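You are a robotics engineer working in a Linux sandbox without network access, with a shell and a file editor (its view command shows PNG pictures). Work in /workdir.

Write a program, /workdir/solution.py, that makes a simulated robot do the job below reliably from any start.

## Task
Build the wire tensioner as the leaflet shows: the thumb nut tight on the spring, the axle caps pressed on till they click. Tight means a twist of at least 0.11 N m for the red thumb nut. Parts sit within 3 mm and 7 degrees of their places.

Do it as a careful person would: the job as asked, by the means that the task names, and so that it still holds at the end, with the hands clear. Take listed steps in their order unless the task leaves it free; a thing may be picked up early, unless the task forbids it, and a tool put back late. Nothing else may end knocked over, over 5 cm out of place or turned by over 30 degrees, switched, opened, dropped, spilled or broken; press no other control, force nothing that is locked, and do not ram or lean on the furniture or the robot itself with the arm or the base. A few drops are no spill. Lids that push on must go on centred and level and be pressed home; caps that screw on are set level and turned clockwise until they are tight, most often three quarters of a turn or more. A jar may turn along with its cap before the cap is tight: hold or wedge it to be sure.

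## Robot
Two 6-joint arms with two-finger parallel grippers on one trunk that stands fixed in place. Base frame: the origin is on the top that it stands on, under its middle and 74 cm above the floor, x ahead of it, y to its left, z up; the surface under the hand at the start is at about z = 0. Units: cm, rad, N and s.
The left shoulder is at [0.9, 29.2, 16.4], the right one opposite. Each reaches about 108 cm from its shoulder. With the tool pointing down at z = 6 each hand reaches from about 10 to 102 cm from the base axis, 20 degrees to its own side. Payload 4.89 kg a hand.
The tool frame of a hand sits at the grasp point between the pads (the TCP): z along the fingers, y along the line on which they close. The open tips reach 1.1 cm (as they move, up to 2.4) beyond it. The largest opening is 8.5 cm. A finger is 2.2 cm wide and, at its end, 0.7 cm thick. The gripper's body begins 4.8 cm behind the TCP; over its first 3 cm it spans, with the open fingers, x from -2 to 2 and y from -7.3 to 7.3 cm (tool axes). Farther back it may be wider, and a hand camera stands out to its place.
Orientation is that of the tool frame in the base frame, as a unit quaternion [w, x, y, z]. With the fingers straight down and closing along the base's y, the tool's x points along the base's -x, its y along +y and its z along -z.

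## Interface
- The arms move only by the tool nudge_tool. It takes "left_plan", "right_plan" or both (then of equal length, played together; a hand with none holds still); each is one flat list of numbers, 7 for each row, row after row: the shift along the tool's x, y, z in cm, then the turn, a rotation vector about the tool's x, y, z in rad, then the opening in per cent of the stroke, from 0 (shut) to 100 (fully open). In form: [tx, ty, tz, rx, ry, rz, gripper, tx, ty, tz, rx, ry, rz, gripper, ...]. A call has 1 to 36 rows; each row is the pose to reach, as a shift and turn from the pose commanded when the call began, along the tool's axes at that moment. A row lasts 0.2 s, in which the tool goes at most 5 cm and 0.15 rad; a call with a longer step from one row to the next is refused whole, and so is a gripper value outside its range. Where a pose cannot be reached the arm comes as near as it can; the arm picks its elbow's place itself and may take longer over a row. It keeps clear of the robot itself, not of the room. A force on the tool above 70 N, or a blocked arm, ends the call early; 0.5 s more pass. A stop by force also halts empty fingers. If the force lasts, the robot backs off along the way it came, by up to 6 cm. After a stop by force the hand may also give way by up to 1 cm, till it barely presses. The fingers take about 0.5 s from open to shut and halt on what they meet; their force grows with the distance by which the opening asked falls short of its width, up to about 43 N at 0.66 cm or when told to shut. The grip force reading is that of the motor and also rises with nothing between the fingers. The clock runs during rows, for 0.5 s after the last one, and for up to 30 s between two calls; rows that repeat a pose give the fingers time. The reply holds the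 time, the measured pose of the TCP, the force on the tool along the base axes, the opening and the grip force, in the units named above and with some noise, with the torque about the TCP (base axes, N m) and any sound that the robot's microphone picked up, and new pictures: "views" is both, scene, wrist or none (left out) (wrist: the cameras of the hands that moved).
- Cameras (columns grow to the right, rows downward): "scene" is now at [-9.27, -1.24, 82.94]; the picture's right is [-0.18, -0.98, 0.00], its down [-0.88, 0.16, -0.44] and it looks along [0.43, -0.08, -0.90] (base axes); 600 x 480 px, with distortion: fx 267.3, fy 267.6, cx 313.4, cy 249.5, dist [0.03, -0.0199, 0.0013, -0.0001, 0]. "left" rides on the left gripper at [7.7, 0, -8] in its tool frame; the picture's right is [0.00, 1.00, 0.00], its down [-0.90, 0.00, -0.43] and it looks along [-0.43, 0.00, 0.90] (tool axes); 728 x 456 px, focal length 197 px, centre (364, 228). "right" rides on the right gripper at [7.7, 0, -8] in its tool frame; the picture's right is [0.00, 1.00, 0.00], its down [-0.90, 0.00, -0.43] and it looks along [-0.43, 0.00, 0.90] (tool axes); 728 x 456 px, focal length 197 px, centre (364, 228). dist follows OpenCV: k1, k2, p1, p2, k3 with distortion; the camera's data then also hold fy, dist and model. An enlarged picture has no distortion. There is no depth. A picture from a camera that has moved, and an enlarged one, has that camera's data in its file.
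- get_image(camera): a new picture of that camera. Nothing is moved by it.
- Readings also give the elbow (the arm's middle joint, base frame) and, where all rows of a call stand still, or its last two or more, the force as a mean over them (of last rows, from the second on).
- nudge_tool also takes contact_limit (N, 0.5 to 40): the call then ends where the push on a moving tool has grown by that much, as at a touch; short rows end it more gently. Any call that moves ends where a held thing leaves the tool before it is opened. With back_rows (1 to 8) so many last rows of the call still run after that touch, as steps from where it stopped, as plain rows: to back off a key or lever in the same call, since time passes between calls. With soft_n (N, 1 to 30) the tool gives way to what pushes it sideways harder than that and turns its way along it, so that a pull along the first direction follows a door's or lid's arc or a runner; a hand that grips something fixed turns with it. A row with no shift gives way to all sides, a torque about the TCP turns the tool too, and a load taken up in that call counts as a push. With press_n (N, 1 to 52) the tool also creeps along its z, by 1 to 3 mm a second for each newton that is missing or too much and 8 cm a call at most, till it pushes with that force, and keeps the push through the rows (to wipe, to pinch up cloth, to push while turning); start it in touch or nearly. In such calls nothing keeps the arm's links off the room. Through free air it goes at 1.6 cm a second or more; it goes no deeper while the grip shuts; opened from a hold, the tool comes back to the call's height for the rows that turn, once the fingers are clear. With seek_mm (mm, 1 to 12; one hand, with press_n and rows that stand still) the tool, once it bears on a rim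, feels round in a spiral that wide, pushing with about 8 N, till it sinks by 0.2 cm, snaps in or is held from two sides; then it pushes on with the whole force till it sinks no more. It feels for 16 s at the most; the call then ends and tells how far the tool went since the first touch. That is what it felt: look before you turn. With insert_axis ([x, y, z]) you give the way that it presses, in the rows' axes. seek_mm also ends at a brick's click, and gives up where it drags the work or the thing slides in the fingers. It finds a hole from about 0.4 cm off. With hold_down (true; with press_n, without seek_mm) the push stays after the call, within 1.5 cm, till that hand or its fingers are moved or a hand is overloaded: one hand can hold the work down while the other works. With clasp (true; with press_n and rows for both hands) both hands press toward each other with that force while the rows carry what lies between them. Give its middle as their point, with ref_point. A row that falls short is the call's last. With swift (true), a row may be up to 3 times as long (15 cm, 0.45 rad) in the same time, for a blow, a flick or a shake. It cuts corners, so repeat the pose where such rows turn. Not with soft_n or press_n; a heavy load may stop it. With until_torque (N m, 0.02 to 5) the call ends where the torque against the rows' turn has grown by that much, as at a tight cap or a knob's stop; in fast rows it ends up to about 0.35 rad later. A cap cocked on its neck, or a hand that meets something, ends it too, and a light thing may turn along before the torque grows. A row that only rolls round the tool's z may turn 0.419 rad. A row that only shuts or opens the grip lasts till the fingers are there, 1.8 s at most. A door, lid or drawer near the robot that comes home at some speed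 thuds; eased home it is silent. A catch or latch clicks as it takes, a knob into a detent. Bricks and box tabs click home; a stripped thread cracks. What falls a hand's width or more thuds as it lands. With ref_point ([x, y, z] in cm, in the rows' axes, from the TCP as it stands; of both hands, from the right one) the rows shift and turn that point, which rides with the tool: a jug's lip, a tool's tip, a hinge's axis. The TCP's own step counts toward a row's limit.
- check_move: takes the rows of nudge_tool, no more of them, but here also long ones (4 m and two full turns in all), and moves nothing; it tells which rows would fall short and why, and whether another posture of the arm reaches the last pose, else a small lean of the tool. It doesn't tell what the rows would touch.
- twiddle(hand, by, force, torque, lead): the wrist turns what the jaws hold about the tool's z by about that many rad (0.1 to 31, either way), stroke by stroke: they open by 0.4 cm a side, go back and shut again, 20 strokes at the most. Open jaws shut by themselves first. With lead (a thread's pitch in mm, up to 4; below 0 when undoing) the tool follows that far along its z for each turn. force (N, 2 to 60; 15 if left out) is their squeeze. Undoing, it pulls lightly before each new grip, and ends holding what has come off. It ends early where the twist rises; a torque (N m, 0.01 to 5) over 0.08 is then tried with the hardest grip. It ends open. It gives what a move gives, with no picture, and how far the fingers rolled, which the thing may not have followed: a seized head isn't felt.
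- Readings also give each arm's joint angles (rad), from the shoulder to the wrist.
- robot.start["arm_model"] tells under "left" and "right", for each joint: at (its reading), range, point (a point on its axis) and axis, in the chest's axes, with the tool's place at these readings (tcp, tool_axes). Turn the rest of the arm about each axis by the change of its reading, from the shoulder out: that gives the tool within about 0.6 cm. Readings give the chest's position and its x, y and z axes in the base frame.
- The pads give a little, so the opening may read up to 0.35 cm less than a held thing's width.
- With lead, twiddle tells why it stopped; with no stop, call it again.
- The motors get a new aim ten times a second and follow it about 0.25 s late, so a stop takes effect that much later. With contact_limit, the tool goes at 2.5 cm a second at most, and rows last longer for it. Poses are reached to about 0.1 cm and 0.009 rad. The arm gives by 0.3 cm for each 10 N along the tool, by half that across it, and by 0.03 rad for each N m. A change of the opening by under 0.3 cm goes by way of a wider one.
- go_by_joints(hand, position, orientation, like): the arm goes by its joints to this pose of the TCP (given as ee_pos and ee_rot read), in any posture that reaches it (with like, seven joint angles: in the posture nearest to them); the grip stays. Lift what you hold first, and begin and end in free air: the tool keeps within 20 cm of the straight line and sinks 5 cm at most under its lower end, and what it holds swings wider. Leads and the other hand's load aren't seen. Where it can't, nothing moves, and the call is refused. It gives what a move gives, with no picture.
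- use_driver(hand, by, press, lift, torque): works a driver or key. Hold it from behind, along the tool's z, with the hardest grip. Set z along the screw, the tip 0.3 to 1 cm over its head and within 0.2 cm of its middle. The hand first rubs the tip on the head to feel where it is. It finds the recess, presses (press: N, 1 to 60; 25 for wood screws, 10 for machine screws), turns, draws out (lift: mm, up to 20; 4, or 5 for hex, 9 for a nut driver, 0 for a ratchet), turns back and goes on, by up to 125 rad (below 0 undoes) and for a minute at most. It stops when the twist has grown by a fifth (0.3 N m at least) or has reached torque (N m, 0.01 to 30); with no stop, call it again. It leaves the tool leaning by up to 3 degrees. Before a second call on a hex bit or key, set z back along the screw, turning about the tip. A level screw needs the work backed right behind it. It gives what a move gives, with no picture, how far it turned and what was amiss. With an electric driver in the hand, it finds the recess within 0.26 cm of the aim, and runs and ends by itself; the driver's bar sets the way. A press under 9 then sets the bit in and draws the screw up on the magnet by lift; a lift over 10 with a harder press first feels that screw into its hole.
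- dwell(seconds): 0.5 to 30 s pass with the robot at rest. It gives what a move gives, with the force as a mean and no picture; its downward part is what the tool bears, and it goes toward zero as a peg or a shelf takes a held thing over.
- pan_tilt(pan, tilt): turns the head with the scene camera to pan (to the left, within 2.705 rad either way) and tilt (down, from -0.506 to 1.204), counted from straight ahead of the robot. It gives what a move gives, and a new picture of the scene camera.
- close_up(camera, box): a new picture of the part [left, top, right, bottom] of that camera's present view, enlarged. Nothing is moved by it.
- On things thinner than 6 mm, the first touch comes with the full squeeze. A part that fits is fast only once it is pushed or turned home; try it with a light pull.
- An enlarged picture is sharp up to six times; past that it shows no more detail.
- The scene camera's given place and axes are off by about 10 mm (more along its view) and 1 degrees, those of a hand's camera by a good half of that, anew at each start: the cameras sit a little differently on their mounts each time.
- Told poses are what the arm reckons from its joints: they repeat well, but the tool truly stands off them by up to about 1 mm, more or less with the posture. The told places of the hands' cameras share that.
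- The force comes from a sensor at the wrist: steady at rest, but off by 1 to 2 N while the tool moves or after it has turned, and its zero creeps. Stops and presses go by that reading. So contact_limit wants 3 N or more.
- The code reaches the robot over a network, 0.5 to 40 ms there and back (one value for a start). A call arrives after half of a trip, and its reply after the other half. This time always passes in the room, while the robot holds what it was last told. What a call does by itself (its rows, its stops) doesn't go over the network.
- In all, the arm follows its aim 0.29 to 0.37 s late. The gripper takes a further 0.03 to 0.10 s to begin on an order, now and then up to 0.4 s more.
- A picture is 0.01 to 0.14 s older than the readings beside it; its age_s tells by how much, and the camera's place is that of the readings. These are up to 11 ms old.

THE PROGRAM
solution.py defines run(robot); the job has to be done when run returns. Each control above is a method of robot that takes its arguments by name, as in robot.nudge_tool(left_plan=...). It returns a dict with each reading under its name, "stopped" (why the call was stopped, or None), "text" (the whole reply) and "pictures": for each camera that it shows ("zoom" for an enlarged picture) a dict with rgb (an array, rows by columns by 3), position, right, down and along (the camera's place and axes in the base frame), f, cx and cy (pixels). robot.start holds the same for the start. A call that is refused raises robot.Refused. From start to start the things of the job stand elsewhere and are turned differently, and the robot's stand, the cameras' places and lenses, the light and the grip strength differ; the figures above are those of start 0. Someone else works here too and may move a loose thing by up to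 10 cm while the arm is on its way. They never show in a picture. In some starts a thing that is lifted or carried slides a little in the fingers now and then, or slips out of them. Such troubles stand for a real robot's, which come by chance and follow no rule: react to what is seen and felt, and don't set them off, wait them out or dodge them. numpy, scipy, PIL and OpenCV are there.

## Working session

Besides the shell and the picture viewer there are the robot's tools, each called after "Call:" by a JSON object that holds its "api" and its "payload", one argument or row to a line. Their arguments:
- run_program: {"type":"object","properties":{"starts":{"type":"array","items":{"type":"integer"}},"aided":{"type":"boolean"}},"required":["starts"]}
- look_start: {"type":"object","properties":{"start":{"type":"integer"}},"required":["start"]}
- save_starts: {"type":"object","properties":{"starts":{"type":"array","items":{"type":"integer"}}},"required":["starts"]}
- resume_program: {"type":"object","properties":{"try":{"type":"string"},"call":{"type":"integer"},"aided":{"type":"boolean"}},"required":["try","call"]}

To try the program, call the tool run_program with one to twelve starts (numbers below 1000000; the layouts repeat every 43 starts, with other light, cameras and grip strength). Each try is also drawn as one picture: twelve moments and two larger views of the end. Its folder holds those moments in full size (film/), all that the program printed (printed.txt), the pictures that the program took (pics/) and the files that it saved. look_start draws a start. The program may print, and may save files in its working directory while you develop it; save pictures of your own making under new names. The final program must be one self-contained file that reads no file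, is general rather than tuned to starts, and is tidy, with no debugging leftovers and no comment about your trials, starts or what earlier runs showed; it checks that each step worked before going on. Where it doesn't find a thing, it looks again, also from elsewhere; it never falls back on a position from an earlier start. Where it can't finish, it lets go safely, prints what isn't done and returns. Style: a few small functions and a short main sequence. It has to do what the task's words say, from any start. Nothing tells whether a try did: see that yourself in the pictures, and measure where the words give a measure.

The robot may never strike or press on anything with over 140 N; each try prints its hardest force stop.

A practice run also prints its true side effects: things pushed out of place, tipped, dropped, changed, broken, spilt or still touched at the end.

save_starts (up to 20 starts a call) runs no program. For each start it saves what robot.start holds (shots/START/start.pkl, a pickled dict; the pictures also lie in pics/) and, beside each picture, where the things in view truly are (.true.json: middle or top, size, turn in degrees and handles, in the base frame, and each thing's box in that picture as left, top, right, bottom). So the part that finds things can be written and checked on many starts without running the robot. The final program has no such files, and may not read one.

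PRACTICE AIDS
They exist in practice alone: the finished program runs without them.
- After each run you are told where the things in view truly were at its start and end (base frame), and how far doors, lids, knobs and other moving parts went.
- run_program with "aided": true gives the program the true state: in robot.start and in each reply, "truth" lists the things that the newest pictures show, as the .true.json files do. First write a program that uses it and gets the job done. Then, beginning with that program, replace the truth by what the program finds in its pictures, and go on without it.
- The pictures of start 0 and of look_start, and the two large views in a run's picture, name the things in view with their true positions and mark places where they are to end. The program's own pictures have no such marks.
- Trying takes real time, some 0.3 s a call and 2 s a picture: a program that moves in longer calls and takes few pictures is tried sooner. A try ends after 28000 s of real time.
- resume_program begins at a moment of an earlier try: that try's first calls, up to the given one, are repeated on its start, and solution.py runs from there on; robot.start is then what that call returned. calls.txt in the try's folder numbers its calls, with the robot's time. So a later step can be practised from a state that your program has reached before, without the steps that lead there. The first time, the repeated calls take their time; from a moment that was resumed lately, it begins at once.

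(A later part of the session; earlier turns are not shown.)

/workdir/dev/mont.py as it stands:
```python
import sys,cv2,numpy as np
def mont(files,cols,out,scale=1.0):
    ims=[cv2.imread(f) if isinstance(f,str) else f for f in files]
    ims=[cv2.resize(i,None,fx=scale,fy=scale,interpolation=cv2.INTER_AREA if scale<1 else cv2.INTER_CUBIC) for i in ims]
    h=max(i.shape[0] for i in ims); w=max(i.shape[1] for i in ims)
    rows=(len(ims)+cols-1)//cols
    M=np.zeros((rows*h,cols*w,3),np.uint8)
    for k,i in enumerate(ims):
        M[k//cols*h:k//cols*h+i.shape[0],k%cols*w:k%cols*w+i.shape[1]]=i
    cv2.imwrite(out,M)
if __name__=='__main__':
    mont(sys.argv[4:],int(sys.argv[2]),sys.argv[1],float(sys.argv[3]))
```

```bash
cd /workdir; mkdir -p src; cat > src/a_geometry.py <<'E'
"""Builds the wire tensioner: guide, felt pads, disc, spring, thumb nut, pulleys, axle caps.

The hand cameras find everything: colour gives candidates, and shape models fitted to the edges in
several views give poses. One arm works while the other stands parked. Units are cm, rad and N;
a pose is a 4 x 4 matrix, and most functions also take a stack of them.
"""
import itertools

import cv2
import numpy as np
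from numpy.linalg import inv, norm
from scipy.spatial.transform import Rotation

X, Y, Z = np.eye(3)


class Trouble(Exception):
    """A step did not work."""


# ---------------------------------------------------------------- geometry

def pose(place=(0, 0, 0), turn=(0, 0, 0)):
    place, turn = np.broadcast_arrays(np.asarray(place, float), np.asarray(turn, float))
    T = np.tile(np.eye(4), place.shape[:-1] + (1, 1))
    T[..., :3, :3] = Rotation.from_rotvec(turn.reshape(-1, 3).copy()).as_matrix().reshape(T[..., :3, :3].shape)
    T[..., :3, 3] = place
    return T


def about(axis, angles):
    return pose(turn=np.multiply.outer(angles, axis))


def place_of(T):
    return T[..., :3, 3]


def turn_of(T):
    return Rotation.from_matrix(T[..., :3, :3]).as_rotvec()


def yaw_of(T):
    return np.arctan2(T[..., 1, 0], T[..., 0, 0])


def tilt_of(T):
    return np.arccos(np.clip(T[..., 2, 2], -1, 1))


def apply(T, points):
    return np.asarray(points, float) @ np.swapaxes(T[..., :3, :3], -1, -2) + (
        place_of(T)[..., None, :] if T.ndim > 2 else place_of(T))


def products(*stacks):
    """Every product of one pose from each stack, the first stack varying slowest."""
    result = np.eye(4)[None]
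    for stack in stacks:
        result = (result[:, None] @ np.reshape(stack, (1, -1, 4, 4))).reshape(-1, 4, 4)
    return result


def unit(v):
    return v / (norm(v, axis=-1, keepdims=True) + 1e-12)


def wrap(angle):
    return (angle + np.pi) % (2 * np.pi) - np.pi


def circle(count):
    return np.arange(count) * 2 * np.pi / count


def grid(*axes):
    return np.array(list(itertools.product(*axes)), float)


class Solid:
    """A box, or a cylinder along its z."""

    def __init__(self, T, half, is_round=False):
        self.T, self.half, self.is_round = T, np.asarray(half, float), is_round

    def moved(self, T):
        return Solid(T @ self.T, self.half, self.is_round)

    def distance(self, points):
        p = (points - place_of(self.T)) @ self.T[:3, :3]
        if self.is_round:
            q = np.stack([np.hypot(p[..., 0], p[..., 1]), np.abs(p[..., 2])], -1) - self.half[1:]
        else:
            q = np.abs(p) - self.half
        return norm(np.maximum(q, 0), axis=-1) + np.minimum(q.max(-1), 0)


def box(length, width, low, high, at=(0, 0)):
    return Solid(pose([*at, (low + high) / 2]), [length / 2, width / 2, (high - low) / 2])


def cylinder(diameter, low, high, at=(0, 0)):
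    return Solid(pose([*at, (low + high) / 2]), [diameter / 2, diameter / 2, (high - low) / 2], True)


def distance(solids, points):
    return np.min([solid.distance(points) for solid in solids] + [np.full(points.shape[:-1], 99.0)], 0)

E
cat > src/d_robot.py <<'E'

# ---------------------------------------------------------------- the robot's body

SIDES = {"left": 1, "right": -1}
BASE_X, BASE_Y, SHOULDER_Z = 6.0, 42.0, 16.4
UPPER_ARM, FOREARM, SIDE_STEP, WRIST_STEP, HAND_LENGTH = 42.5, 39.2, 13.4, 10.0, 24.2
FULL_GAP, FINGER_HALF_WIDTH = 8.5, 1.1
ROLL_LIMIT, ELBOW_LIMIT = 2.95, 47.5
PARK_AZIMUTH, PARK_REACH, PARK_HEIGHT = -1.8, 22.0, 71.0
DOWN = about(Y, np.pi)
CAMERA = pose([7.68, 0, -7.97]) @ about(Y, -0.4445) @ about(Z, np.pi / 2)
MAST = [cylinder(11, 0, 5.5), cylinder(8, 0, 10), box(16, 5.6, 9.3, 12), box(22, 22, 70, 95, (-10, 0)),
        cylinder(4.6, 0, 66).moved(pose([-1, 0, 10], -0.15 * Y))]
BASES = [cylinder(diameter, 0, high, (BASE_X, side * BASE_Y))
         for side in SIDES.values() for diameter, high in ((15.4, 4), (13, 24))]


def tip_reach(gap):
    """How far the finger tips stand out beyond the TCP."""
    return np.interp(gap, [2.1, 3.4, 4.7, 6.4, 8.5], [2.41, 2.33, 2.14, 1.77, 1.1])


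def finger_balls(gap):
    """Balls (x, y, z, radius) in the tool frame that cover the pads."""
    y, tip = gap / 2, tip_reach(gap)
    balls = [(x, y + dy, tip, 0) for x in np.linspace(-1, 1, 5) * FINGER_HALF_WIDTH for dy in (0, 0.7)]
    balls += [(x, y + 0.55, tip - back, 0.65) for x in (-0.55, 0.55) for back in (0.9, 1.9, 2.9)]
    return np.concatenate([balls, np.array(balls) * [1, -1, 1, 1]])


def hand_balls(gap):
    """Balls in the tool frame that cover the links, the gripper's body, the camera and the wrist."""
    knuckle = np.array([0, gap / 2 + 1.4, tip_reach(gap) - 4.9, 1.9])
    side = np.concatenate([np.linspace(knuckle, [0, 5.6, -7.8, 1.9], 4), [(0, 1.5, -7.8, 3)]])
    middle = [(0, 0, z, 4.3) for z in (-10.5, -14, -17.5, -21)] + [(7.9, 0, -9.5, 2.8), (5, 0, -12, 2.2)]
    return np.concatenate([side, side * [1, -1, 1, 1], middle])


def in_base(T, balls):
    points = apply(T, balls[:, :3])
    return np.concatenate([points, np.broadcast_to(balls[:, 3:], points.shape[:-1] + (1,))], -1)


class Posture:
    """Where the links of an arm are for a stack of tool poses."""

    def __init__(self, side, T):
        self.shoulder = np.array([BASE_X, side * BASE_Y, SHOULDER_Z])
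        self.wrist = place_of(T) - HAND_LENGTH * T[:, :3, 2]
        dx, dy, _ = (self.wrist - self.shoulder).T
        self.azimuth = np.arctan2(side * dy, dx) + np.arcsin(SIDE_STEP / np.maximum(np.hypot(dx, dy), SIDE_STEP))
        c, s = np.cos(self.azimuth), np.sin(self.azimuth)
        ahead, self.inward = np.stack([c, side * s, 0 * c], 1), np.stack([s, -side * c, 0 * c], 1)
        outward = unit(side * np.cross(self.inward, T[:, :3, 2]))
        self.roll = np.arctan2((outward * T[:, :3, 1]).sum(1), -(outward * T[:, :3, 0]).sum(1))
        self.knob = self.wrist - WRIST_STEP * outward
        self.forearm_end = self.knob - SIDE_STEP * self.inward
        reach, rise = ((self.forearm_end - self.shoulder) * ahead).sum(1), self.knob[:, 2] - SHOULDER_Z
        span = np.hypot(reach, rise)
        lift = np.arctan2(rise, reach) + np.arccos(
            np.clip((UPPER_ARM ** 2 + span ** 2 - FOREARM ** 2) / (2 * UPPER_ARM * span), -1, 1))
        self.elbow = self.shoulder + UPPER_ARM * (np.cos(lift)[:, None] * ahead + np.sin(lift)[:, None] * Z)
        self.possible = ((np.abs(self.roll) < ROLL_LIMIT) & (span > 16) & (span < 80.6) & (reach > 8)
                         & (side * self.elbow[:, 1] < ELBOW_LIMIT))

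    @staticmethod
    def chain(start, end, count, radius):
        points = np.linspace(start, end, count, axis=1)
        return np.concatenate([points, np.full(points.shape[:-1] + (1,), radius)], -1)

    def upper_balls(self):
        joint = self.shoulder + SIDE_STEP * self.inward
        return np.concatenate([self.chain(self.shoulder + 0 * joint, joint, 4, 7.0),
                               self.chain(joint, self.elbow + SIDE_STEP * self.inward, 10, 6.0)], 1)

    def lower_balls(self):
        return np.concatenate([self.chain(self.wrist, self.knob, 3, 5.6),
                               self.chain(self.knob, self.forearm_end, 3, 5.6),
                               self.chain(self.forearm_end, self.elbow, 9, 5.2)], 1)


def polar_pose(side, azimuth, reach, height):
    """The tool pointing down with its camera toward the arm's base; the azimuth counts outward."""
    c, s = np.cos(azimuth), np.sin(azimuth)
    place = [BASE_X + reach * c + SIDE_STEP * s, side * (BASE_Y + reach * s - SIDE_STEP * c), height]
    return pose(place, side * azimuth * Z) @ DOWN


def ball_gaps(these, those):
    between = norm(these[..., :, None, :3] - those[..., None, :, :3], axis=-1)
    return (between - these[..., :, None, 3] - those[..., None, :, 3]).min((-1, -2))


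def line(side, start, end, step=4.0):
    """Poses from start to end, rolling the way that the wrist's range allows."""
    ends = Posture(side, np.array([start, end]))
    natural = side * np.diff(ends.azimuth)[0] + np.diff(ends.roll)[0]
    w, _, _, z = np.roll(Rotation.from_matrix(end[:3, :3] @ start[:3, :3].T).as_quat(), 1)
    swing = natural + wrap(2 * np.arctan2(z, w) - natural)
    lean = turn_of(about(Z, -swing) @ end @ inv(start))
    shift = place_of(end) - place_of(start)
    count = int(max(norm(shift) / step, (abs(swing) + norm(lean)) / 0.13)) + 1
    share = np.arange(1, count + 1) / count
    path = about(Z, share * swing) @ about(lean, share) @ start
    path[:, :3, 3] = place_of(start) + np.outer(share, shift)
    return path


class Arm:
    """One arm with its gripper and its camera."""

    def __init__(self, robot, name):
        self.robot, self.name, self.side = robot, name, SIDES[name]
        self.mount, self.calibrated = np.eye(4), False
        self.opening = FULL_GAP
        self.reply = robot.start

    def read(self, what):
        return self.reply[f"{self.name}_{what}"]

    @property
    def tool(self):
        T = pose(self.read("ee_pos"))
        T[:3, :3] = Rotation.from_quat(np.roll(self.read("ee_rot"), -1)).as_matrix()
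        return T

    def rows(self, path):
        local = inv(self.tool) @ np.array(path)
        grip = np.full((len(local), 1), np.clip(100 * self.opening / FULL_GAP, 0, 100))
        return {f"{self.name}_plan": np.hstack([place_of(local), turn_of(local), grip]).ravel().tolist()}

    def follow(self, path, **options):
        """Goes through the poses and tells why it stopped, if it did."""
        path = [*path, path[-1]]
        for first in range(0, len(path), 20):
            self.reply = self.robot.nudge_tool(**self.rows(path[first:first + 20]), **options)
            if self.reply["stopped"]:
                return self.reply["stopped"]
        return None

    def straight(self, goal, step=4.0, **options):
        return self.follow(line(self.side, self.tool, goal, step), **options)

    def grip(self, opening):
        self.opening = opening
        self.follow([self.tool] * 3)

    def sweep(self, *stations):
        """Goes round its own base through stations (azimuth, reach, height)."""
        path = [self.tool]
        for station in stations:
            path += list(line(self.side, path[-1], polar_pose(self.side, *station)))
        if self.follow(path[1:]) or norm(place_of(self.tool - path[-1])) > 2:
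            raise Trouble(f"the {self.name} arm was held up")

    def azimuth(self):
        return Posture(self.side, self.tool[None]).azimuth[0]

    def park(self):
        if self.tool[2, 3] < 40:
            self.straight(pose((40 - self.tool[2, 3]) * Z) @ self.tool)
        azimuth = self.azimuth()
        self.sweep((azimuth, 36, 54), *[(a, PARK_REACH, PARK_HEIGHT) for a in np.linspace(azimuth, PARK_AZIMUTH, 10)])

    def unpark(self):
        self.sweep(*[(a, PARK_REACH, PARK_HEIGHT) for a in np.linspace(PARK_AZIMUTH, -0.7, 5)],
                   (-0.7, 34, 56), (-0.7, 40, 38))

    def view(self, target=None, radius=None):
        """A picture of the hand camera: the whole of it, or enlarged round a target."""
        if target is None:
            return View(self.robot.get_image(camera=self.name)["pictures"][self.name], self)
        x, y, z = apply(inv(self.tool @ CAMERA @ self.mount), target)
        whole = self.robot.start["pictures"][self.name]
        size = np.array(whole["rgb"].shape[1::-1])
        half = size * np.clip(whole["f"] * radius * norm([x, y, z]) / z ** 2 / size[1], 1 / 12, 1 / 2)
        middle = np.clip(size / 2 + whole["f"] * np.array([x, y]) / z, half, size - half)
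        frame = [int(round(v)) for v in (*(middle - half), *(middle + half))]
        return View(self.robot.close_up(camera=self.name, box=frame)["pictures"]["zoom"], self)

E
cat > dev/c1.py <<'E'
import pickle
LOG=[]
class View:
    def __init__(s,pic,arm):
        s.pic=dict(pic,hand=arm.name,gap=arm.read('finger_gap')); LOG.append(s.pic)
def run(robot):
    truth={}
    def note(r):
        for t in r.get('truth') or []: truth[(t['name'],tuple(t['centre']))]=t
    class Spy:
        def __getattr__(s,n):
            if n=='start': return robot.start
            def f(**k):
                r=getattr(robot,n)(**k); note(r)
                if r.get('stopped'): print('STOP',n,r['stopped'])
                return r
            return f
    spy=Spy(); note(robot.start)
    arms=[Arm(spy,n) for n in SIDES]
    for a in arms: a.park()
    spy.get_image(camera='scene')
    def go(a,T):
        P=Posture(a.side,T[None]); a.straight(T); a.straight(T)
        print(a.name,place_of(T).round(1),place_of(a.tool-T).round(2),P.azimuth.round(2),P.roll.round(2),P.elbow.round(1),P.possible,a.reply[a.name+'_joint angles'],a.read('elbow'))
    for a in arms:
        a.unpark()
        go(a,pose([27,-a.side*10,32])@DOWN)
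        a.view().pic['tag']='over'
        for y in(-32,-11,11,32):
            for x in(10,33): a.view([x,y,0],13).pic['tag']='tile'
        pl=[t for t in truth.values() if t['name']=='tensioner plate'][0]['centre']; pl=np.array([*pl[:2],1.5])
        for yaw,pitch,roll,dx in((0,0,0,2),(-1.6,0,0,2),(-3,0,0,2),(0,.45,0,-2),(1.5,0,0,2),(0,-.3,0,3)):
            T=pose(pl)@about(Z,a.side*yaw)@DOWN@about(Y,pitch)@pose([-dx,0,-12.5])
            go(a,T); a.view(pl,8.5).pic['tag']='plate'
        go(a,pose(pl+[0,0,16])@DOWN)
        for t in list(truth.values()):
            c=np.array(t['centre'])
            if t['size'][0]>5 or (c[1]>0)==(a.side>0): continue
            az=a.side*Posture(a.side,(pose(c+13*Z)@DOWN)[None]).azimuth[0]
            lo=[]
            for dx,dy in((0,0),(10,0)):
                T=pose(c)@about(Z,np.arctan2(c[1]-pl[1],c[0]-pl[0]) if abs(wrap(np.arctan2(c[1]-pl[1],c[0]-pl[0])-az))<2.5 else az)@DOWN@pose([-dx,dy,-13])
                if c[0]>pl[0]+8: T=pose(c)@about(Z,az*0.5)@DOWN@pose([dx*.7,0,-13])
                if not Posture(a.side,T[None]).possible[0] or (distance(MAST+BASES,apply(T,hand_balls(8.5)[:,:3]))-hand_balls(8.5)[:,3]).min()<0: continue
                go(a,pose(pl+[0,0,16])@DOWN) if dx==0 else 0
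                go(a,T); v=a.view(c,3); v.pic['tag']=t['name']; v.pic['truth']=t
        go(a,pose(pl+[0,0,20])@DOWN)
        a.park()
    pickle.dump((LOG,list(truth.values())),open('log.pkl','wb'))
E
cat src/a_geometry.py src/d_robot.py dev/c1.py > solution.py; python3 - <<'E'
import sys; sys.path.insert(0,'/workdir')
from solution import *
print(CAMERA.round(3))
for side,T in((1,pose([55.53,7.85,34.09])@DOWN),(-1,pose([52.7,-39.41,26.04])@DOWN),(1,pose([55.53,7.85,34.09])@about(Z,1)@DOWN),(-1,pose([55.53,7.85,34.09])@about(Z,1)@DOWN),(1,polar_pose(1,-1.8,22,71)),(-1,polar_pose(-1,-1.8,22,71))):
    P=Posture(side,T[None]); print(P.azimuth,P.roll,P.elbow,P.knob,P.possible)
L=line(1,pose([27,0,14])@about(Z,2)@DOWN,pose([27,0,14])@about(Z,-3)@DOWN@about(Y,.3)); print(Posture(1,L).roll.round(1))
E
```

```text
[[ 0.    -0.903 -0.43   7.68 ]
 [ 1.     0.     0.     0.   ]
 [ 0.    -0.43   0.903 -7.97 ]
 [ 0.     0.     0.     1.   ]]
[-0.37901472] [-0.37901472] [[14.78226205 38.50228225 57.83534534]] [[46.23970356 11.55005297 58.29      ]] [ True]
[0.23516559] [-0.23516559] [[  2.64315494 -41.19570398  58.75958804]] [[ 42.97524228 -37.0799598   50.24      ]] [ True]
[-0.37901472] [-1.37901472] [[14.78226205 38.50228225 57.83534534]] [[46.23970356 11.55005297 58.29      ]] [ True]
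[-0.59675731] [-0.40324269] [[ 22.56947913 -30.74291263  53.88306745]] [[47.25837766  2.23036799 58.29      ]] [ True]
[-1.8] [2.77555756e-16] [[ 6.59075525 44.53213159 58.820388  ]] [[-9.77598339 33.3583365  95.2       ]] [ True]
[-1.8] [-2.77555756e-16] [[  6.59075525 -44.53213159  58.820388  ]] [[ -9.77598339 -33.3583365   95.2       ]] [ True]
[-2.9 -3.1  3.1  3.   2.8  2.7  2.6  2.5  2.3  2.2  2.1  1.9  1.8  1.7
  1.6  1.4  1.3  1.2  1.1  0.9  0.8  0.7  0.6  0.5  0.3  0.2  0.1 -0.
 -0.1 -0.2 -0.3 -0.5 -0.6 -0.7 -0.8 -0.9 -1.  -1.1 -1.3 -1.4 -1.5 -1.6
 -1.8 -1.9 -2.  -2.1 -2.3 -2.4 -2.6 -2.7 -2.8 -3.  -3.1  3.   2.9  2.8
  2.6  2.5  2.3  2.2  2.1]
```

```bash
cd /workdir; sed -i 's/np.diff(ends.azimuth)\[0\] + np.diff(ends.roll)\[0\]/np.diff(ends.azimuth)[0] - np.diff(ends.roll)[0]/' src/d_robot.py; cat src/a_geometry.py src/d_robot.py dev/c1.py > solution.py; python3 - <<'E'
import sys; sys.path.insert(0,'/workdir')
from solution import *
L=line(1,pose([27,0,14])@about(Z,2)@DOWN,pose([27,0,14])@about(Z,-3)@DOWN@about(Y,.3)); print(Posture(1,L).roll.round(1)); print(np.abs(L[-1]-pose([27,0,14])@about(Z,-3)@DOWN@about(Y,.3)).max())
E
```

```text
[-2.7 -2.6 -2.4 -2.3 -2.2 -2.1 -1.9 -1.8 -1.7 -1.6 -1.4 -1.3 -1.2 -1.1
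 -0.9 -0.8 -0.7 -0.6 -0.5 -0.3 -0.2 -0.1 -0.   0.1  0.2  0.3  0.4  0.5
  0.6  0.7  0.9  1.   1.1  1.2  1.3  1.4  1.6  1.7  1.8  1.9  2.1]
2.220446049250313e-16
```

Call:
{"api": "run_program", "payload": {
  "starts": [0,7,11,17],
  "aided": true
}}

```text
start 0: the program ran to its end; ended at 224 s after 155 calls; force stops 0; side effects: none; picture: runs/006_start0/film.png
truly, at the start (base frame, cm): felt pad middle [25.3, 31.4, 1.3], turned -178.0 degrees; felt pad middle [14.8, 30.5, 0.9], turned 4.0 degrees; pressure disc middle [48.1, 27.7, 0.6], turned -47.0 degrees; brake spring middle [38.2, 2.9, 0.9], turned 117.0 degrees; large wire pulley middle [16.5, -27.9, 1.2], turned 49.0 degrees; small wire pulley middle [21.8, -16.5, 1.4], turned 126.0 degrees; wire guide middle [27.7, -21.6, 2.6], turned 92.0 degrees; red thumb nut middle [16.9, 4.6, 0.7], turned 128.0 degrees; tensioner leaflet middle [53.1, -2.6, 13.3], turned -97.0 degrees; grease tin middle [66.0, -51.0, 3.0], turned -78.0 degrees; flux tin middle [59.0, -59.0, 1.8], turned -78.0 degrees; pulley board middle [25.9, -20.9, 1.1], turned -91.0 degrees; tensioner plate middle [27.0, -1.0, 4.1], turned -90.0 degrees
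truly, at the end (base frame, cm): felt pad middle [25.3, 31.4, 1.3], turned -178.0 degrees; felt pad middle [14.8, 30.5, 0.9], turned 4.0 degrees; pressure disc middle [48.1, 27.7, 0.6], turned -47.0 degrees; brake spring middle [38.2, 2.9, 0.9], turned 117.0 degrees; large wire pulley middle [16.5, -27.9, 1.2], turned 49.0 degrees; small wire pulley middle [21.8, -16.5, 1.4], turned 126.0 degrees; wire guide middle [27.7, -21.6, 2.6], turned 92.0 degrees; red thumb nut middle [16.9, 4.6, 0.7], turned 128.0 degrees; axle cap middle [20.1, -38.7, 0.8], turned 71.0 degrees; axle cap middle [23.6, -38.8, 0.8], turned -38.0 degrees
ght [27.  -1.  17.5] [ 0.1   0.   -0.01] [-0.8] [0.8] [[  5.2 -42.8  58.9]] [ True] [0.801, -0.024, 0.0, 2.047, 2.019, 1.571, 0.794] [4.8, -42.31, 58.89]
right [27.  -1.  17.5] [-0.01  0.    0.09] [-0.8] [0.8] [[  5.2 -42.8  58.9]] [ True] [0.803, -0.024, 0.0, 2.046, 2.014, 1.571, 0.805] [4.81, -42.32, 58.9]
right [25.3 31.4 14.3] [ 0.02 -0.02 -0.01] [-1.14] [-0.49] [[ 17.4 -17.5  49.2]] [ True] [1.134, 0.689, 0.0, 1.157, 1.845, 1.567, -0.483] [16.8, -17.21, 49.2]
right [24.8 41.4 14.3] [-0.02  0.06  0.09] [-1.19] [-0.43] [[19.  -9.2 40.1]] [ True] [1.194, 0.981, 0.0, 0.627, 1.609, 1.574, -0.433] [18.39, -8.89, 40.09]
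right [27.  -1.  17.5] [ 0.02 -0.06  0.07] [-0.8] [0.8] [[  5.2 -42.8  58.9]] [ True] [0.801, -0.03, 0.0, 2.053, 2.023, 1.571, 0.806] [4.61, -42.39, 58.9]
right [14.8 30.5 13.9] [-0.06  0.03  0.02] [-1.27] [-0.67] [[ 13.4 -18.4  50.9]] [ True] [1.265, 0.621, 0.0, 1.285, 1.906, 1.567, -0.675] [12.81, -18.2, 51.01]
right [27.  -1.  17.5] [-0.02  0.06  0.  ] [-0.8] [0.8] [[  5.2 -42.8  58.9]] [ True] [0.803, -0.028, 0.0, 2.054, 2.03, 1.567, 0.801] [4.71, -42.4, 58.89]
right [48.1 27.7 13.6] [0.05 0.07 0.05] [-0.86] [0.43] [[ 26.6 -17.9  44.7]] [ True] [0.862, 0.843, 0.0, 0.904, 1.751, 1.567, 0.433] [26.09, -17.49, 44.71]
right [41.7 24.8 13.6] [ 0.04  0.02 -0.01] [-0.9] [0.47] [[ 22.8 -20.8  49.2]] [ True] [0.902, 0.691, 0.0, 1.173, 1.862, 1.573, 0.471] [22.29, -20.3, 49.1]
right [27.  -1.  17.5] [-0.03 -0.04  0.02] [-0.8] [0.8] [[  5.2 -42.8  58.9]] [ True] [0.801, -0.03, 0.0, 2.054, 2.028, 1.569, 0.803] [4.61, -42.39, 58.91]
right [38.2  2.9 13.9] [ 0.   -0.02 -0.07] [-0.7] [0.35] [[ 13.4 -35.7  57.8]] [ True] [0.705, 0.229, 0.0, 1.871, 2.103, 1.573, 0.353] [12.91, -35.2, 57.8]
right [31.6  0.5 13.9] [-0.01 -0.07  0.03] [-0.75] [0.4] [[  9.2 -39.   58.7]] [ True] [0.752, 0.101, 0.0, 2.021, 2.122, 1.566, 0.4] [8.7, -38.6, 58.7]
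right [27.  -1.  17.5] [ 0.02  0.02 -0.04] [-0.8] [0.8] [[  5.2 -42.8  58.9]] [ True] [0.805, -0.024, 0.0, 2.049, 2.023, 1.574, 0.803] [4.8, -42.3, 58.91]
right [16.9  4.6 13.7] [ 0.04 -0.07  0.03] [-1.06] [-1.58] [[  7.4 -39.6  58.8]] [ True] [1.054, 0.063, 0.0, 2.068, 2.133, 1.569, -1.583] [6.72, -39.3, 58.8]
right [ 8.2  9.4 13.7] [-0.02  0.04 -0.04] [-1.27] [-1.37] [[  7.9 -36.   58.4]] [ True] [1.265, 0.152, 0.0, 1.972, 2.124, 1.569, -1.372] [7.3, -35.71, 58.41]
right [27.  -1.  21.5] [-0.04 -0.04 -0.06] [-0.8] [0.8] [[  4.  -44.1  58.8]] [ True] [0.806, -0.065, 0.0, 1.977, 1.909, 1.578, 0.798] [3.62, -43.5, 58.79]

start 7: the program ran to its end; ended at 245 s after 161 calls; force stops 0; side effects: none; picture: runs/006_start7/film.png
truly, at the start (base frame, cm): felt pad middle [14.6, 29.9, 0.5], turned 73.0 degrees; felt pad middle [38.5, 29.0, 0.5], turned 4.0 degrees; pressure disc middle [10.9, -8.8, 0.6], turned -128.0 degrees; brake spring middle [15.3, 16.6, 0.9], turned -25.0 degrees; large wire pulley middle [29.2, -38.6, 0.6], turned 124.0 degrees; small wire pulley middle [34.3, -13.6, 1.4], turned 109.0 degrees; wire guide middle [10.7, -17.5, 1.8], turned -68.0 degrees; red thumb nut middle [32.0, 29.3, 1.5], turned -57.0 degrees; axle cap middle [48.1, -27.8, 0.8], turned 8.0 degrees; axle cap middle [23.4, -11.5, 0.7], turned 2.0 degrees; tensioner leaflet middle [51.9, 1.1, 13.3], turned -83.0 degrees; tensioner plate middle [27.0, -1.0, 4.1], turned -90.0 degrees; flux tin middle [59.0, -59.0, 1.8], turned -78.0 degrees; grease tin middle [66.0, -51.0, 3.0], turned -78.0 degrees; brake board middle [27.0, 20.5, 0.8], turned -90.0 degrees; pulley board middle [27.0, -22.5, 1.1], turned -90.0 degrees
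truly, at the end (base frame, cm): felt pad middle [14.6, 29.9, 0.5], turned 73.0 degrees; felt pad middle [38.5, 29.0, 0.5], turned 4.0 degrees; pressure disc middle [10.9, -8.8, 0.6], turned -128.0 degrees; brake spring middle [15.3, 16.6, 0.9], turned -25.0 degrees; large wire pulley middle [29.2, -38.6, 0.6], turned 124.0 degrees; small wire pulley middle [34.3, -13.6, 1.4], turned 109.0 degrees; wire guide middle [10.7, -17.5, 1.8], turned -68.0 degrees; red thumb nut middle [32.0, 29.3, 1.5], turned -57.0 degrees; axle cap middle [48.1, -27.8, 0.8], turned 8.0 degrees; axle cap middle [23.4, -11.5, 0.7], turned 2.0 degrees
 [30.6 -1.  13.6] [0.05 0.01 0.  ] [-0.61] [0.56] [[ 13.1 -37.   58. ]] [ True] [0.611, 0.208, 0.0, 1.868, 1.698, 1.321, 0.56] [12.7, -36.42, 58.0]
right [27.1 -3.  14. ] [-0.01  0.02 -0.04] [-0.77] [2.27] [[  5.3 -42.7  58.9]] [ True] [0.77, -0.024, 0.0, 2.152, 2.131, 1.573, 2.271] [4.81, -42.2, 58.9]
right [26.2 -1.  14.3] [ 0.02  0.02 -0.04] [-0.95] [0.92] [[  5.7 -42.4  58.9]] [ True] [0.946, -0.012, 0.0, 2.218, 2.386, 1.81, 0.929] [5.1, -42.0, 58.91]
right [27.  -1.  17.5] [-0.02  0.   -0.04] [-0.8] [0.8] [[  5.2 -42.8  58.9]] [ True] [0.803, -0.026, 0.0, 2.053, 2.026, 1.573, 0.803] [4.69, -42.31, 58.91]
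right [27.  -1.  17.5] [ 0.01 -0.01  0.04] [-0.8] [0.8] [[  5.2 -42.8  58.9]] [ True] [0.799, -0.026, 0.0, 2.049, 2.018, 1.564, 0.798] [4.69, -42.31, 58.91]
right [14.6 29.9 13.5] [0.02 0.04 0.03] [-1.27] [-0.69] [[ 13.3 -18.8  51.2]] [ True] [1.265, 0.607, 0.0, 1.319, 1.936, 1.573, -0.681] [12.6, -18.61, 51.3]
right [27.  -1.  17.5] [ 0.03 -0.01 -0.03] [-0.8] [0.8] [[  5.2 -42.8  58.9]] [ True] [0.803, -0.026, 0.0, 2.051, 2.023, 1.573, 0.801] [4.69, -42.3, 58.91]
right [38.5 29.  13.5] [ 0.06 -0.02 -0.01] [-0.97] [0.48] [[ 22.4 -18.1  47.5]] [ True] [0.969, 0.75, 0.0, 1.075, 1.826, 1.573, 0.482] [21.81, -17.69, 47.5]
right [32.3 25.7 13.5] [-0.01  0.   -0.01] [-1.01] [0.53] [[ 19.  -21.1  51.1]] [ True] [1.012, 0.616, 0.0, 1.302, 1.916, 1.564, 0.534] [18.39, -20.8, 51.1]
right [27.  -1.  17.5] [ 0.01  0.04 -0.02] [-0.8] [0.8] [[  5.2 -42.8  58.9]] [ True] [0.803, -0.026, 0.0, 2.053, 2.026, 1.571, 0.799] [4.7, -42.28, 58.9]
right [15.3 16.6 13.9] [ 0.02 -0.02  0.  ] [-1.19] [-0.97] [[ 11.  -29.7  56.8]] [ True] [1.189, 0.318, 0.0, 1.751, 2.072, 1.578, -0.963] [10.3, -29.41, 56.8]
right [ 9.8 24.9 13.9] [0.03 0.   0.04] [-1.31] [-0.84] [[ 11.1 -22.8  54. ]] [ True] [1.312, 0.483, 0.0, 1.503, 1.99, 1.569, -0.848] [10.42, -22.71, 53.98]
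right [27.  -1.  17.5] [-0.05 -0.03  0.  ] [-0.8] [0.8] [[  5.2 -42.8  58.9]] [ True] [0.803, -0.028, 0.0, 2.053, 2.023, 1.573, 0.798] [4.7, -42.38, 58.89]
right [32.  29.3 14.5] [ 0.07  0.01 -0.03] [-1.04] [-0.36] [[ 19.6 -18.7  49.3]] [ True] [1.042, 0.688, 0.0, 1.155, 1.843, 1.571, -0.361] [19.0, -18.29, 49.17]
right [33.6 39.2 14.5] [ 0.01 -0.05  0.05] [-1.09] [-0.32] [[ 22.6 -10.6  39.8]] [ True] [1.086, 0.986, 0.0, 0.613, 1.599, 1.571, -0.318] [21.9, -10.3, 39.8]
right [27.  -1.  21.5] [-0.03  0.    0.02] [-0.8] [0.8] [[  4.  -44.1  58.8]] [ True] [0.803, -0.068, 0.0, 1.979, 1.913, 1.571, 0.799] [3.48, -43.6, 58.8]

start 11: the program ran to its end; ended at 241 s after 165 calls; force stops 0; side effects: none; picture: runs/006_start11/film.png
truly, at the start (base frame, cm): felt pad middle [26.9, 35.9, 1.1], turned 101.0 degrees; felt pad middle [35.1, 24.3, 1.3], turned 111.0 degrees; pressure disc middle [13.5, 15.9, 0.6], turned 73.0 degrees; brake spring middle [17.6, 3.0, 0.9], turned 68.0 degrees; large wire pulley middle [23.6, -22.9, 1.4], turned -102.0 degrees; small wire pulley middle [2.5, -15.7, 0.6], turned 11.0 degrees; wire guide middle [34.2, -30.3, 0.5], turned -108.0 degrees; red thumb nut middle [37.0, 9.8, 0.7], turned -2.0 degrees; axle cap middle [36.3, -13.7, 1.6], turned 137.0 degrees; axle cap middle [25.8, -29.4, 0.8], turned 175.0 degrees; tensioner leaflet middle [52.5, 3.1, 13.3], turned -89.0 degrees; pulley board middle [29.1, -16.0, 1.1], turned -91.0 degrees; varnish tin middle [64.0, 57.0, 6.0], turned -78.0 degrees; grease tin middle [66.0, -46.0, 3.0], turned -78.0 degrees; flux tin middle [59.0, -54.0, 1.8], turned -78.0 degrees; brake board middle [27.0, 25.5, 0.8], turned -90.0 degrees
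truly, at the end (base frame, cm): felt pad middle [26.9, 35.9, 1.1], turned 101.0 degrees; felt pad middle [35.1, 24.3, 1.3], turned 111.0 degrees; pressure disc middle [13.5, 15.9, 0.6], turned 73.0 degrees; brake spring middle [17.6, 3.0, 0.9], turned 68.0 degrees; large wire pulley middle [23.6, -22.9, 1.4], turned -102.0 degrees; small wire pulley middle [2.5, -15.7, 0.6], turned 11.0 degrees; wire guide middle [34.2, -30.3, 0.5], turned -108.0 degrees; red thumb nut middle [37.0, 9.8, 0.7], turned -2.0 degrees; axle cap middle [36.3, -13.7, 1.6], turned 137.0 degrees; axle cap middle [25.8, -29.4, 0.8], turned 175.0 degrees
ight [27.   4.  17.5] [-0.08  0.02 -0.07] [-0.87] [0.87] [[  8.2 -39.3  58.8]] [ True] [0.878, 0.082, 0.0, 1.941, 2.025, 1.574, 0.876] [7.7, -38.89, 58.81]
right [27.   4.  17.5] [0.03 0.05 0.04] [-0.87] [0.87] [[  8.2 -39.3  58.8]] [ True] [0.876, 0.082, 0.0, 1.937, 2.023, 1.574, 0.876] [7.7, -38.91, 58.82]
right [26.9 35.9 14.1] [ 0.05  0.07 -0.02] [-1.14] [-0.43] [[ 18.9 -13.8  45.5]] [ True] [1.141, 0.824, 0.0, 0.925, 1.744, 1.573, -0.428] [18.31, -13.4, 45.32]
right [27.   4.  17.5] [-0.01 -0.01  0.04] [-0.87] [0.87] [[  8.2 -39.3  58.8]] [ True] [0.873, 0.082, 0.0, 1.939, 2.018, 1.569, 0.873] [7.69, -38.89, 58.8]
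right [35.1 24.3 14.3] [0.01 0.02 0.05] [-0.97] [0.49] [[ 19.6 -22.1  51.4]] [ True] [0.97, 0.604, 0.0, 1.3, 1.904, 1.569, 0.487] [19.11, -21.69, 51.4]
right [28.9 21.  14.3] [ 0.    0.02 -0.05] [-1.02] [0.54] [[ 16.3 -25.2  54. ]] [ True] [1.019, 0.483, 0.0, 1.497, 1.979, 1.566, 0.531] [15.72, -24.81, 54.0]
right [27.   4.  17.5] [0.01 0.06 0.05] [-0.87] [0.87] [[  8.2 -39.3  58.8]] [ True] [0.876, 0.084, 0.0, 1.934, 2.016, 1.573, 0.878] [7.78, -38.82, 58.79]
right [13.5 15.9 13.6] [-0.01 -0.07  0.04] [-1.21] [-1.21] [[ 10.5 -30.2  57. ]] [ True] [1.21, 0.3, 0.0, 1.782, 2.082, 1.567, -1.211] [9.8, -30.01, 57.0]
right [ 6.  22.5 13.6] [ 0.05  0.06 -0.02] [-1.36] [-1.06] [[  9.7 -24.5  55. ]] [ True] [1.36, 0.435, 0.0, 1.59, 2.025, 1.567, -1.061] [9.1, -24.38, 55.02]
right [27.   4.  17.5] [-0.02 -0.03  0.02] [-0.87] [0.87] [[  8.2 -39.3  58.8]] [ True] [0.873, 0.079, 0.0, 1.944, 2.025, 1.567, 0.874] [7.61, -39.01, 58.81]
right [17.6  3.  13.9] [ 0.04  0.05 -0.01] [-1.03] [-2.22] [[  6.7 -40.9  58.9]] [ True] [1.025, 0.03, 0.0, 2.1, 2.131, 1.567, -2.217] [6.1, -40.52, 58.9]
right [ 7.7  1.9 13.9] [0.   0.03 0.03] [-1.22] [-2.02] [[  5.5 -43.3  58.9]] [ True] [1.22, -0.031, 0.0, 2.161, 2.126, 1.564, -2.03] [4.89, -43.01, 58.92]
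right [27.   4.  17.5] [-0.03 -0.03 -0.03] [-0.87] [0.87] [[  8.2 -39.3  58.8]] [ True] [0.876, 0.082, 0.0, 1.939, 2.021, 1.573, 0.878] [7.69, -38.89, 58.81]
right [37.   9.8 13.7] [-0.07  0.   -0.02] [-0.81] [0.4] [[ 15.9 -31.7  56.4]] [ True] [0.81, 0.342, 0.0, 1.723, 2.068, 1.574, 0.412] [15.3, -31.21, 56.4]
right [30.6  7.  13.7] [ 0.03 -0.01  0.  ] [-0.86] [0.46] [[ 12.2 -34.8  57.8]] [ True] [0.859, 0.223, 0.0, 1.881, 2.107, 1.569, 0.452] [11.6, -34.4, 57.81]
right [27.   4.  21.5] [ 0.02 -0.05  0.01] [-0.87] [0.87] [[  7.2 -40.6  58.9]] [ True] [0.874, 0.042, 0.0, 1.873, 1.916, 1.574, 0.881] [6.62, -40.2, 58.89]

start 17: the program ran to its end; ended at 225 s after 159 calls; force stops 0; side effects: none; picture: runs/006_start17/film.png
truly, at the start (base frame, cm): felt pad middle [25.0, 25.1, 1.3], turned -93.0 degrees; felt pad middle [43.9, 41.5, 0.5], turned 31.0 degrees; pressure disc middle [19.5, 20.2, 1.3], turned 109.0 degrees; brake spring middle [38.8, 10.3, 0.9], turned 127.0 degrees; large wire pulley middle [34.4, -9.8, 1.3], turned 144.0 degrees; small wire pulley middle [32.1, -22.6, 1.2], turned 136.0 degrees; wire guide middle [25.2, -25.8, 1.8], turned 7.0 degrees; red thumb nut middle [17.6, 3.8, 0.7], turned -105.0 degrees; axle cap middle [9.2, 6.1, 0.8], turned 77.0 degrees; axle cap middle [21.7, -4.3, 1.6], turned 96.0 degrees; tensioner leaflet middle [53.6, 7.0, 13.3], turned -94.0 degrees; varnish tin middle [64.0, 62.0, 6.0], turned -78.0 degrees; brake board middle [27.0, 30.5, 0.8], turned -90.0 degrees; grease tin middle [66.0, -41.0, 3.0], turned -78.0 degrees; tensioner plate middle [27.0, 9.0, 4.1], turned -90.0 degrees; pulley board middle [25.5, -11.8, 1.1], turned -92.0 degrees
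truly, at the end (base frame, cm): felt pad middle [25.0, 25.1, 1.3], turned -93.0 degrees; felt pad middle [43.9, 41.5, 0.5], turned 31.0 degrees; pressure disc middle [19.5, 20.2, 1.3], turned 109.0 degrees; brake spring middle [38.8, 10.3, 0.9], turned 127.0 degrees; large wire pulley middle [34.4, -9.8, 1.3], turned 144.0 degrees; small wire pulley middle [32.1, -22.6, 1.2], turned 136.0 degrees; wire guide middle [25.2, -25.8, 1.8], turned 7.0 degrees; red thumb nut middle [17.6, 3.8, 0.7], turned -105.0 degrees; axle cap middle [9.2, 6.1, 0.8], turned 77.0 degrees; axle cap middle [21.7, -4.3, 1.6], turned 96.0 degrees
 17.5] [ 0.05  0.04 -0.07] [-0.93] [0.93] [[ 10.7 -35.6  58.2]] [ True] [0.932, 0.188, 0.0, 1.815, 2.004, 1.567, 0.937] [10.21, -35.19, 58.11]
right [25.  25.1 14.3] [ 0.05 -0.02 -0.04] [-1.1] [-0.59] [[ 15.9 -22.4  52.8]] [ True] [1.101, 0.545, 0.0, 1.4, 1.941, 1.573, -0.597] [15.3, -22.1, 52.8]
right [23.8 35.  14.3] [-0.01  0.03  0.01] [-1.17] [-0.52] [[ 17.5 -14.7  46.9]] [ True] [1.173, 0.768, 0.0, 1.019, 1.792, 1.569, -0.517] [16.81, -14.51, 46.99]
right [37.8 38.1 13.5] [ 0.02  0.05 -0.01] [-1.04] [0.54] [[ 24.3 -11.   39. ]] [ True] [1.038, 1.009, 0.0, 0.599, 1.609, 1.573, 0.536] [23.74, -10.71, 39.12]
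right [27.   9.  17.5] [0.07 0.04 0.01] [-0.93] [0.93] [[ 10.7 -35.6  58.2]] [ True] [0.932, 0.188, 0.0, 1.815, 2.002, 1.566, 0.932] [10.21, -35.22, 58.09]
right [19.5 20.2 14.3] [-0.03 -0.03 -0.05] [-1.14] [-1.02] [[ 13.  -26.6  55.4]] [ True] [1.145, 0.41, 0.0, 1.607, 2.012, 1.573, -1.016] [12.3, -26.32, 55.39]
right [13.9 28.5 14.3] [ 0.01 -0.07 -0.01] [-1.27] [-0.89] [[ 12.8 -20.1  52.2]] [ True] [1.267, 0.567, 0.0, 1.365, 1.936, 1.569, -0.892] [12.1, -20.01, 52.29]
right [27.   9.  17.5] [ 0.   -0.02  0.04] [-0.93] [0.93] [[ 10.7 -35.6  58.2]] [ True] [0.935, 0.188, 0.0, 1.813, 2.0, 1.574, 0.935] [10.11, -35.2, 58.2]
right [38.8 10.3 13.9] [-0.06 -0.04  0.04] [-0.79] [0.4] [[ 16.8 -31.   56. ]] [ True] [0.792, 0.368, 0.0, 1.679, 2.051, 1.571, 0.398] [16.2, -30.6, 56.11]
right [32.3  7.6 13.9] [-0.02 -0.05  0.  ] [-0.84] [0.45] [[ 13.  -34.2  57.6]] [ True] [0.841, 0.251, 0.0, 1.838, 2.084, 1.571, 0.438] [12.5, -33.7, 57.59]
right [27.   9.  17.5] [-0.06  0.03  0.07] [-0.93] [0.93] [[ 10.7 -35.6  58.2]] [ True] [0.937, 0.188, 0.0, 1.813, 1.998, 1.574, 0.939] [10.11, -35.2, 58.19]
right [17.6  3.8 13.7] [ 0.   -0.01  0.05] [-1.04] [0.] [[  7.1 -40.1  58.8]] [ True] [1.033, 0.049, 0.0, 2.084, 2.135, 1.567, -0.002] [6.47, -39.92, 58.89]
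right [22.7 12.4 13.7] [ 0.02 -0.04 -0.03] [-1.04] [0.] [[ 11.8 -32.3  57.4]] [ True] [1.037, 0.267, 0.0, 1.827, 2.101, 1.574, 0.002] [11.09, -32.01, 57.4]
right [27.   9.  17.5] [-0.08 -0.03 -0.03] [-0.93] [0.93] [[ 10.7 -35.6  58.2]] [ True] [0.935, 0.185, 0.0, 1.82, 2.009, 1.569, 0.934] [10.08, -35.3, 58.2]
right [ 9.2  6.1 13.8] [ 0.03 -0.02  0.03] [-1.22] [-2.08] [[  7.  -39.1  58.8]] [ True] [1.222, 0.07, 0.0, 2.059, 2.133, 1.569, -2.079] [6.4, -39.0, 58.81]
right [27.   9.  21.5] [0.   0.03 0.01] [-0.93] [0.93] [[  9.8 -36.8  58.4]] [ True] [0.937, 0.154, 0.0, 1.745, 1.897, 1.574, 0.941] [9.28, -36.32, 58.39]
```

```bash
cd /workdir
python3 - <<'E'
import pickle,sys,cv2,numpy as np
sys.path.insert(0,'dev')
from mont import mont
ims=[]
for s in(0,7,11,17):
    L,T=pickle.load(open(f'runs/006_start{s}/log.pkl','rb'))
    for p in L:
        if 'truth' in p and (p['truth']['tilt']>0 or p['tag'] in('wire guide','axle cap')):
            im=cv2.cvtColor(p['rgb'],cv2.COLOR_RGB2BGR)[78:378,214:514]; ims.append(cv2.resize(im,(200,200),interpolation=cv2.INTER_AREA))
print(len(ims)); mont(ims,7,'dev/a.png',1)
L,T=pickle.load(open(f'runs/006_start7/log.pkl','rb'))
mont([cv2.cvtColor(p['rgb'],cv2.COLOR_RGB2BGR) for p in L if p['tag'] in('over','plate')][:9],3,'dev/b.png',0.6)
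E
```

```text
30
```

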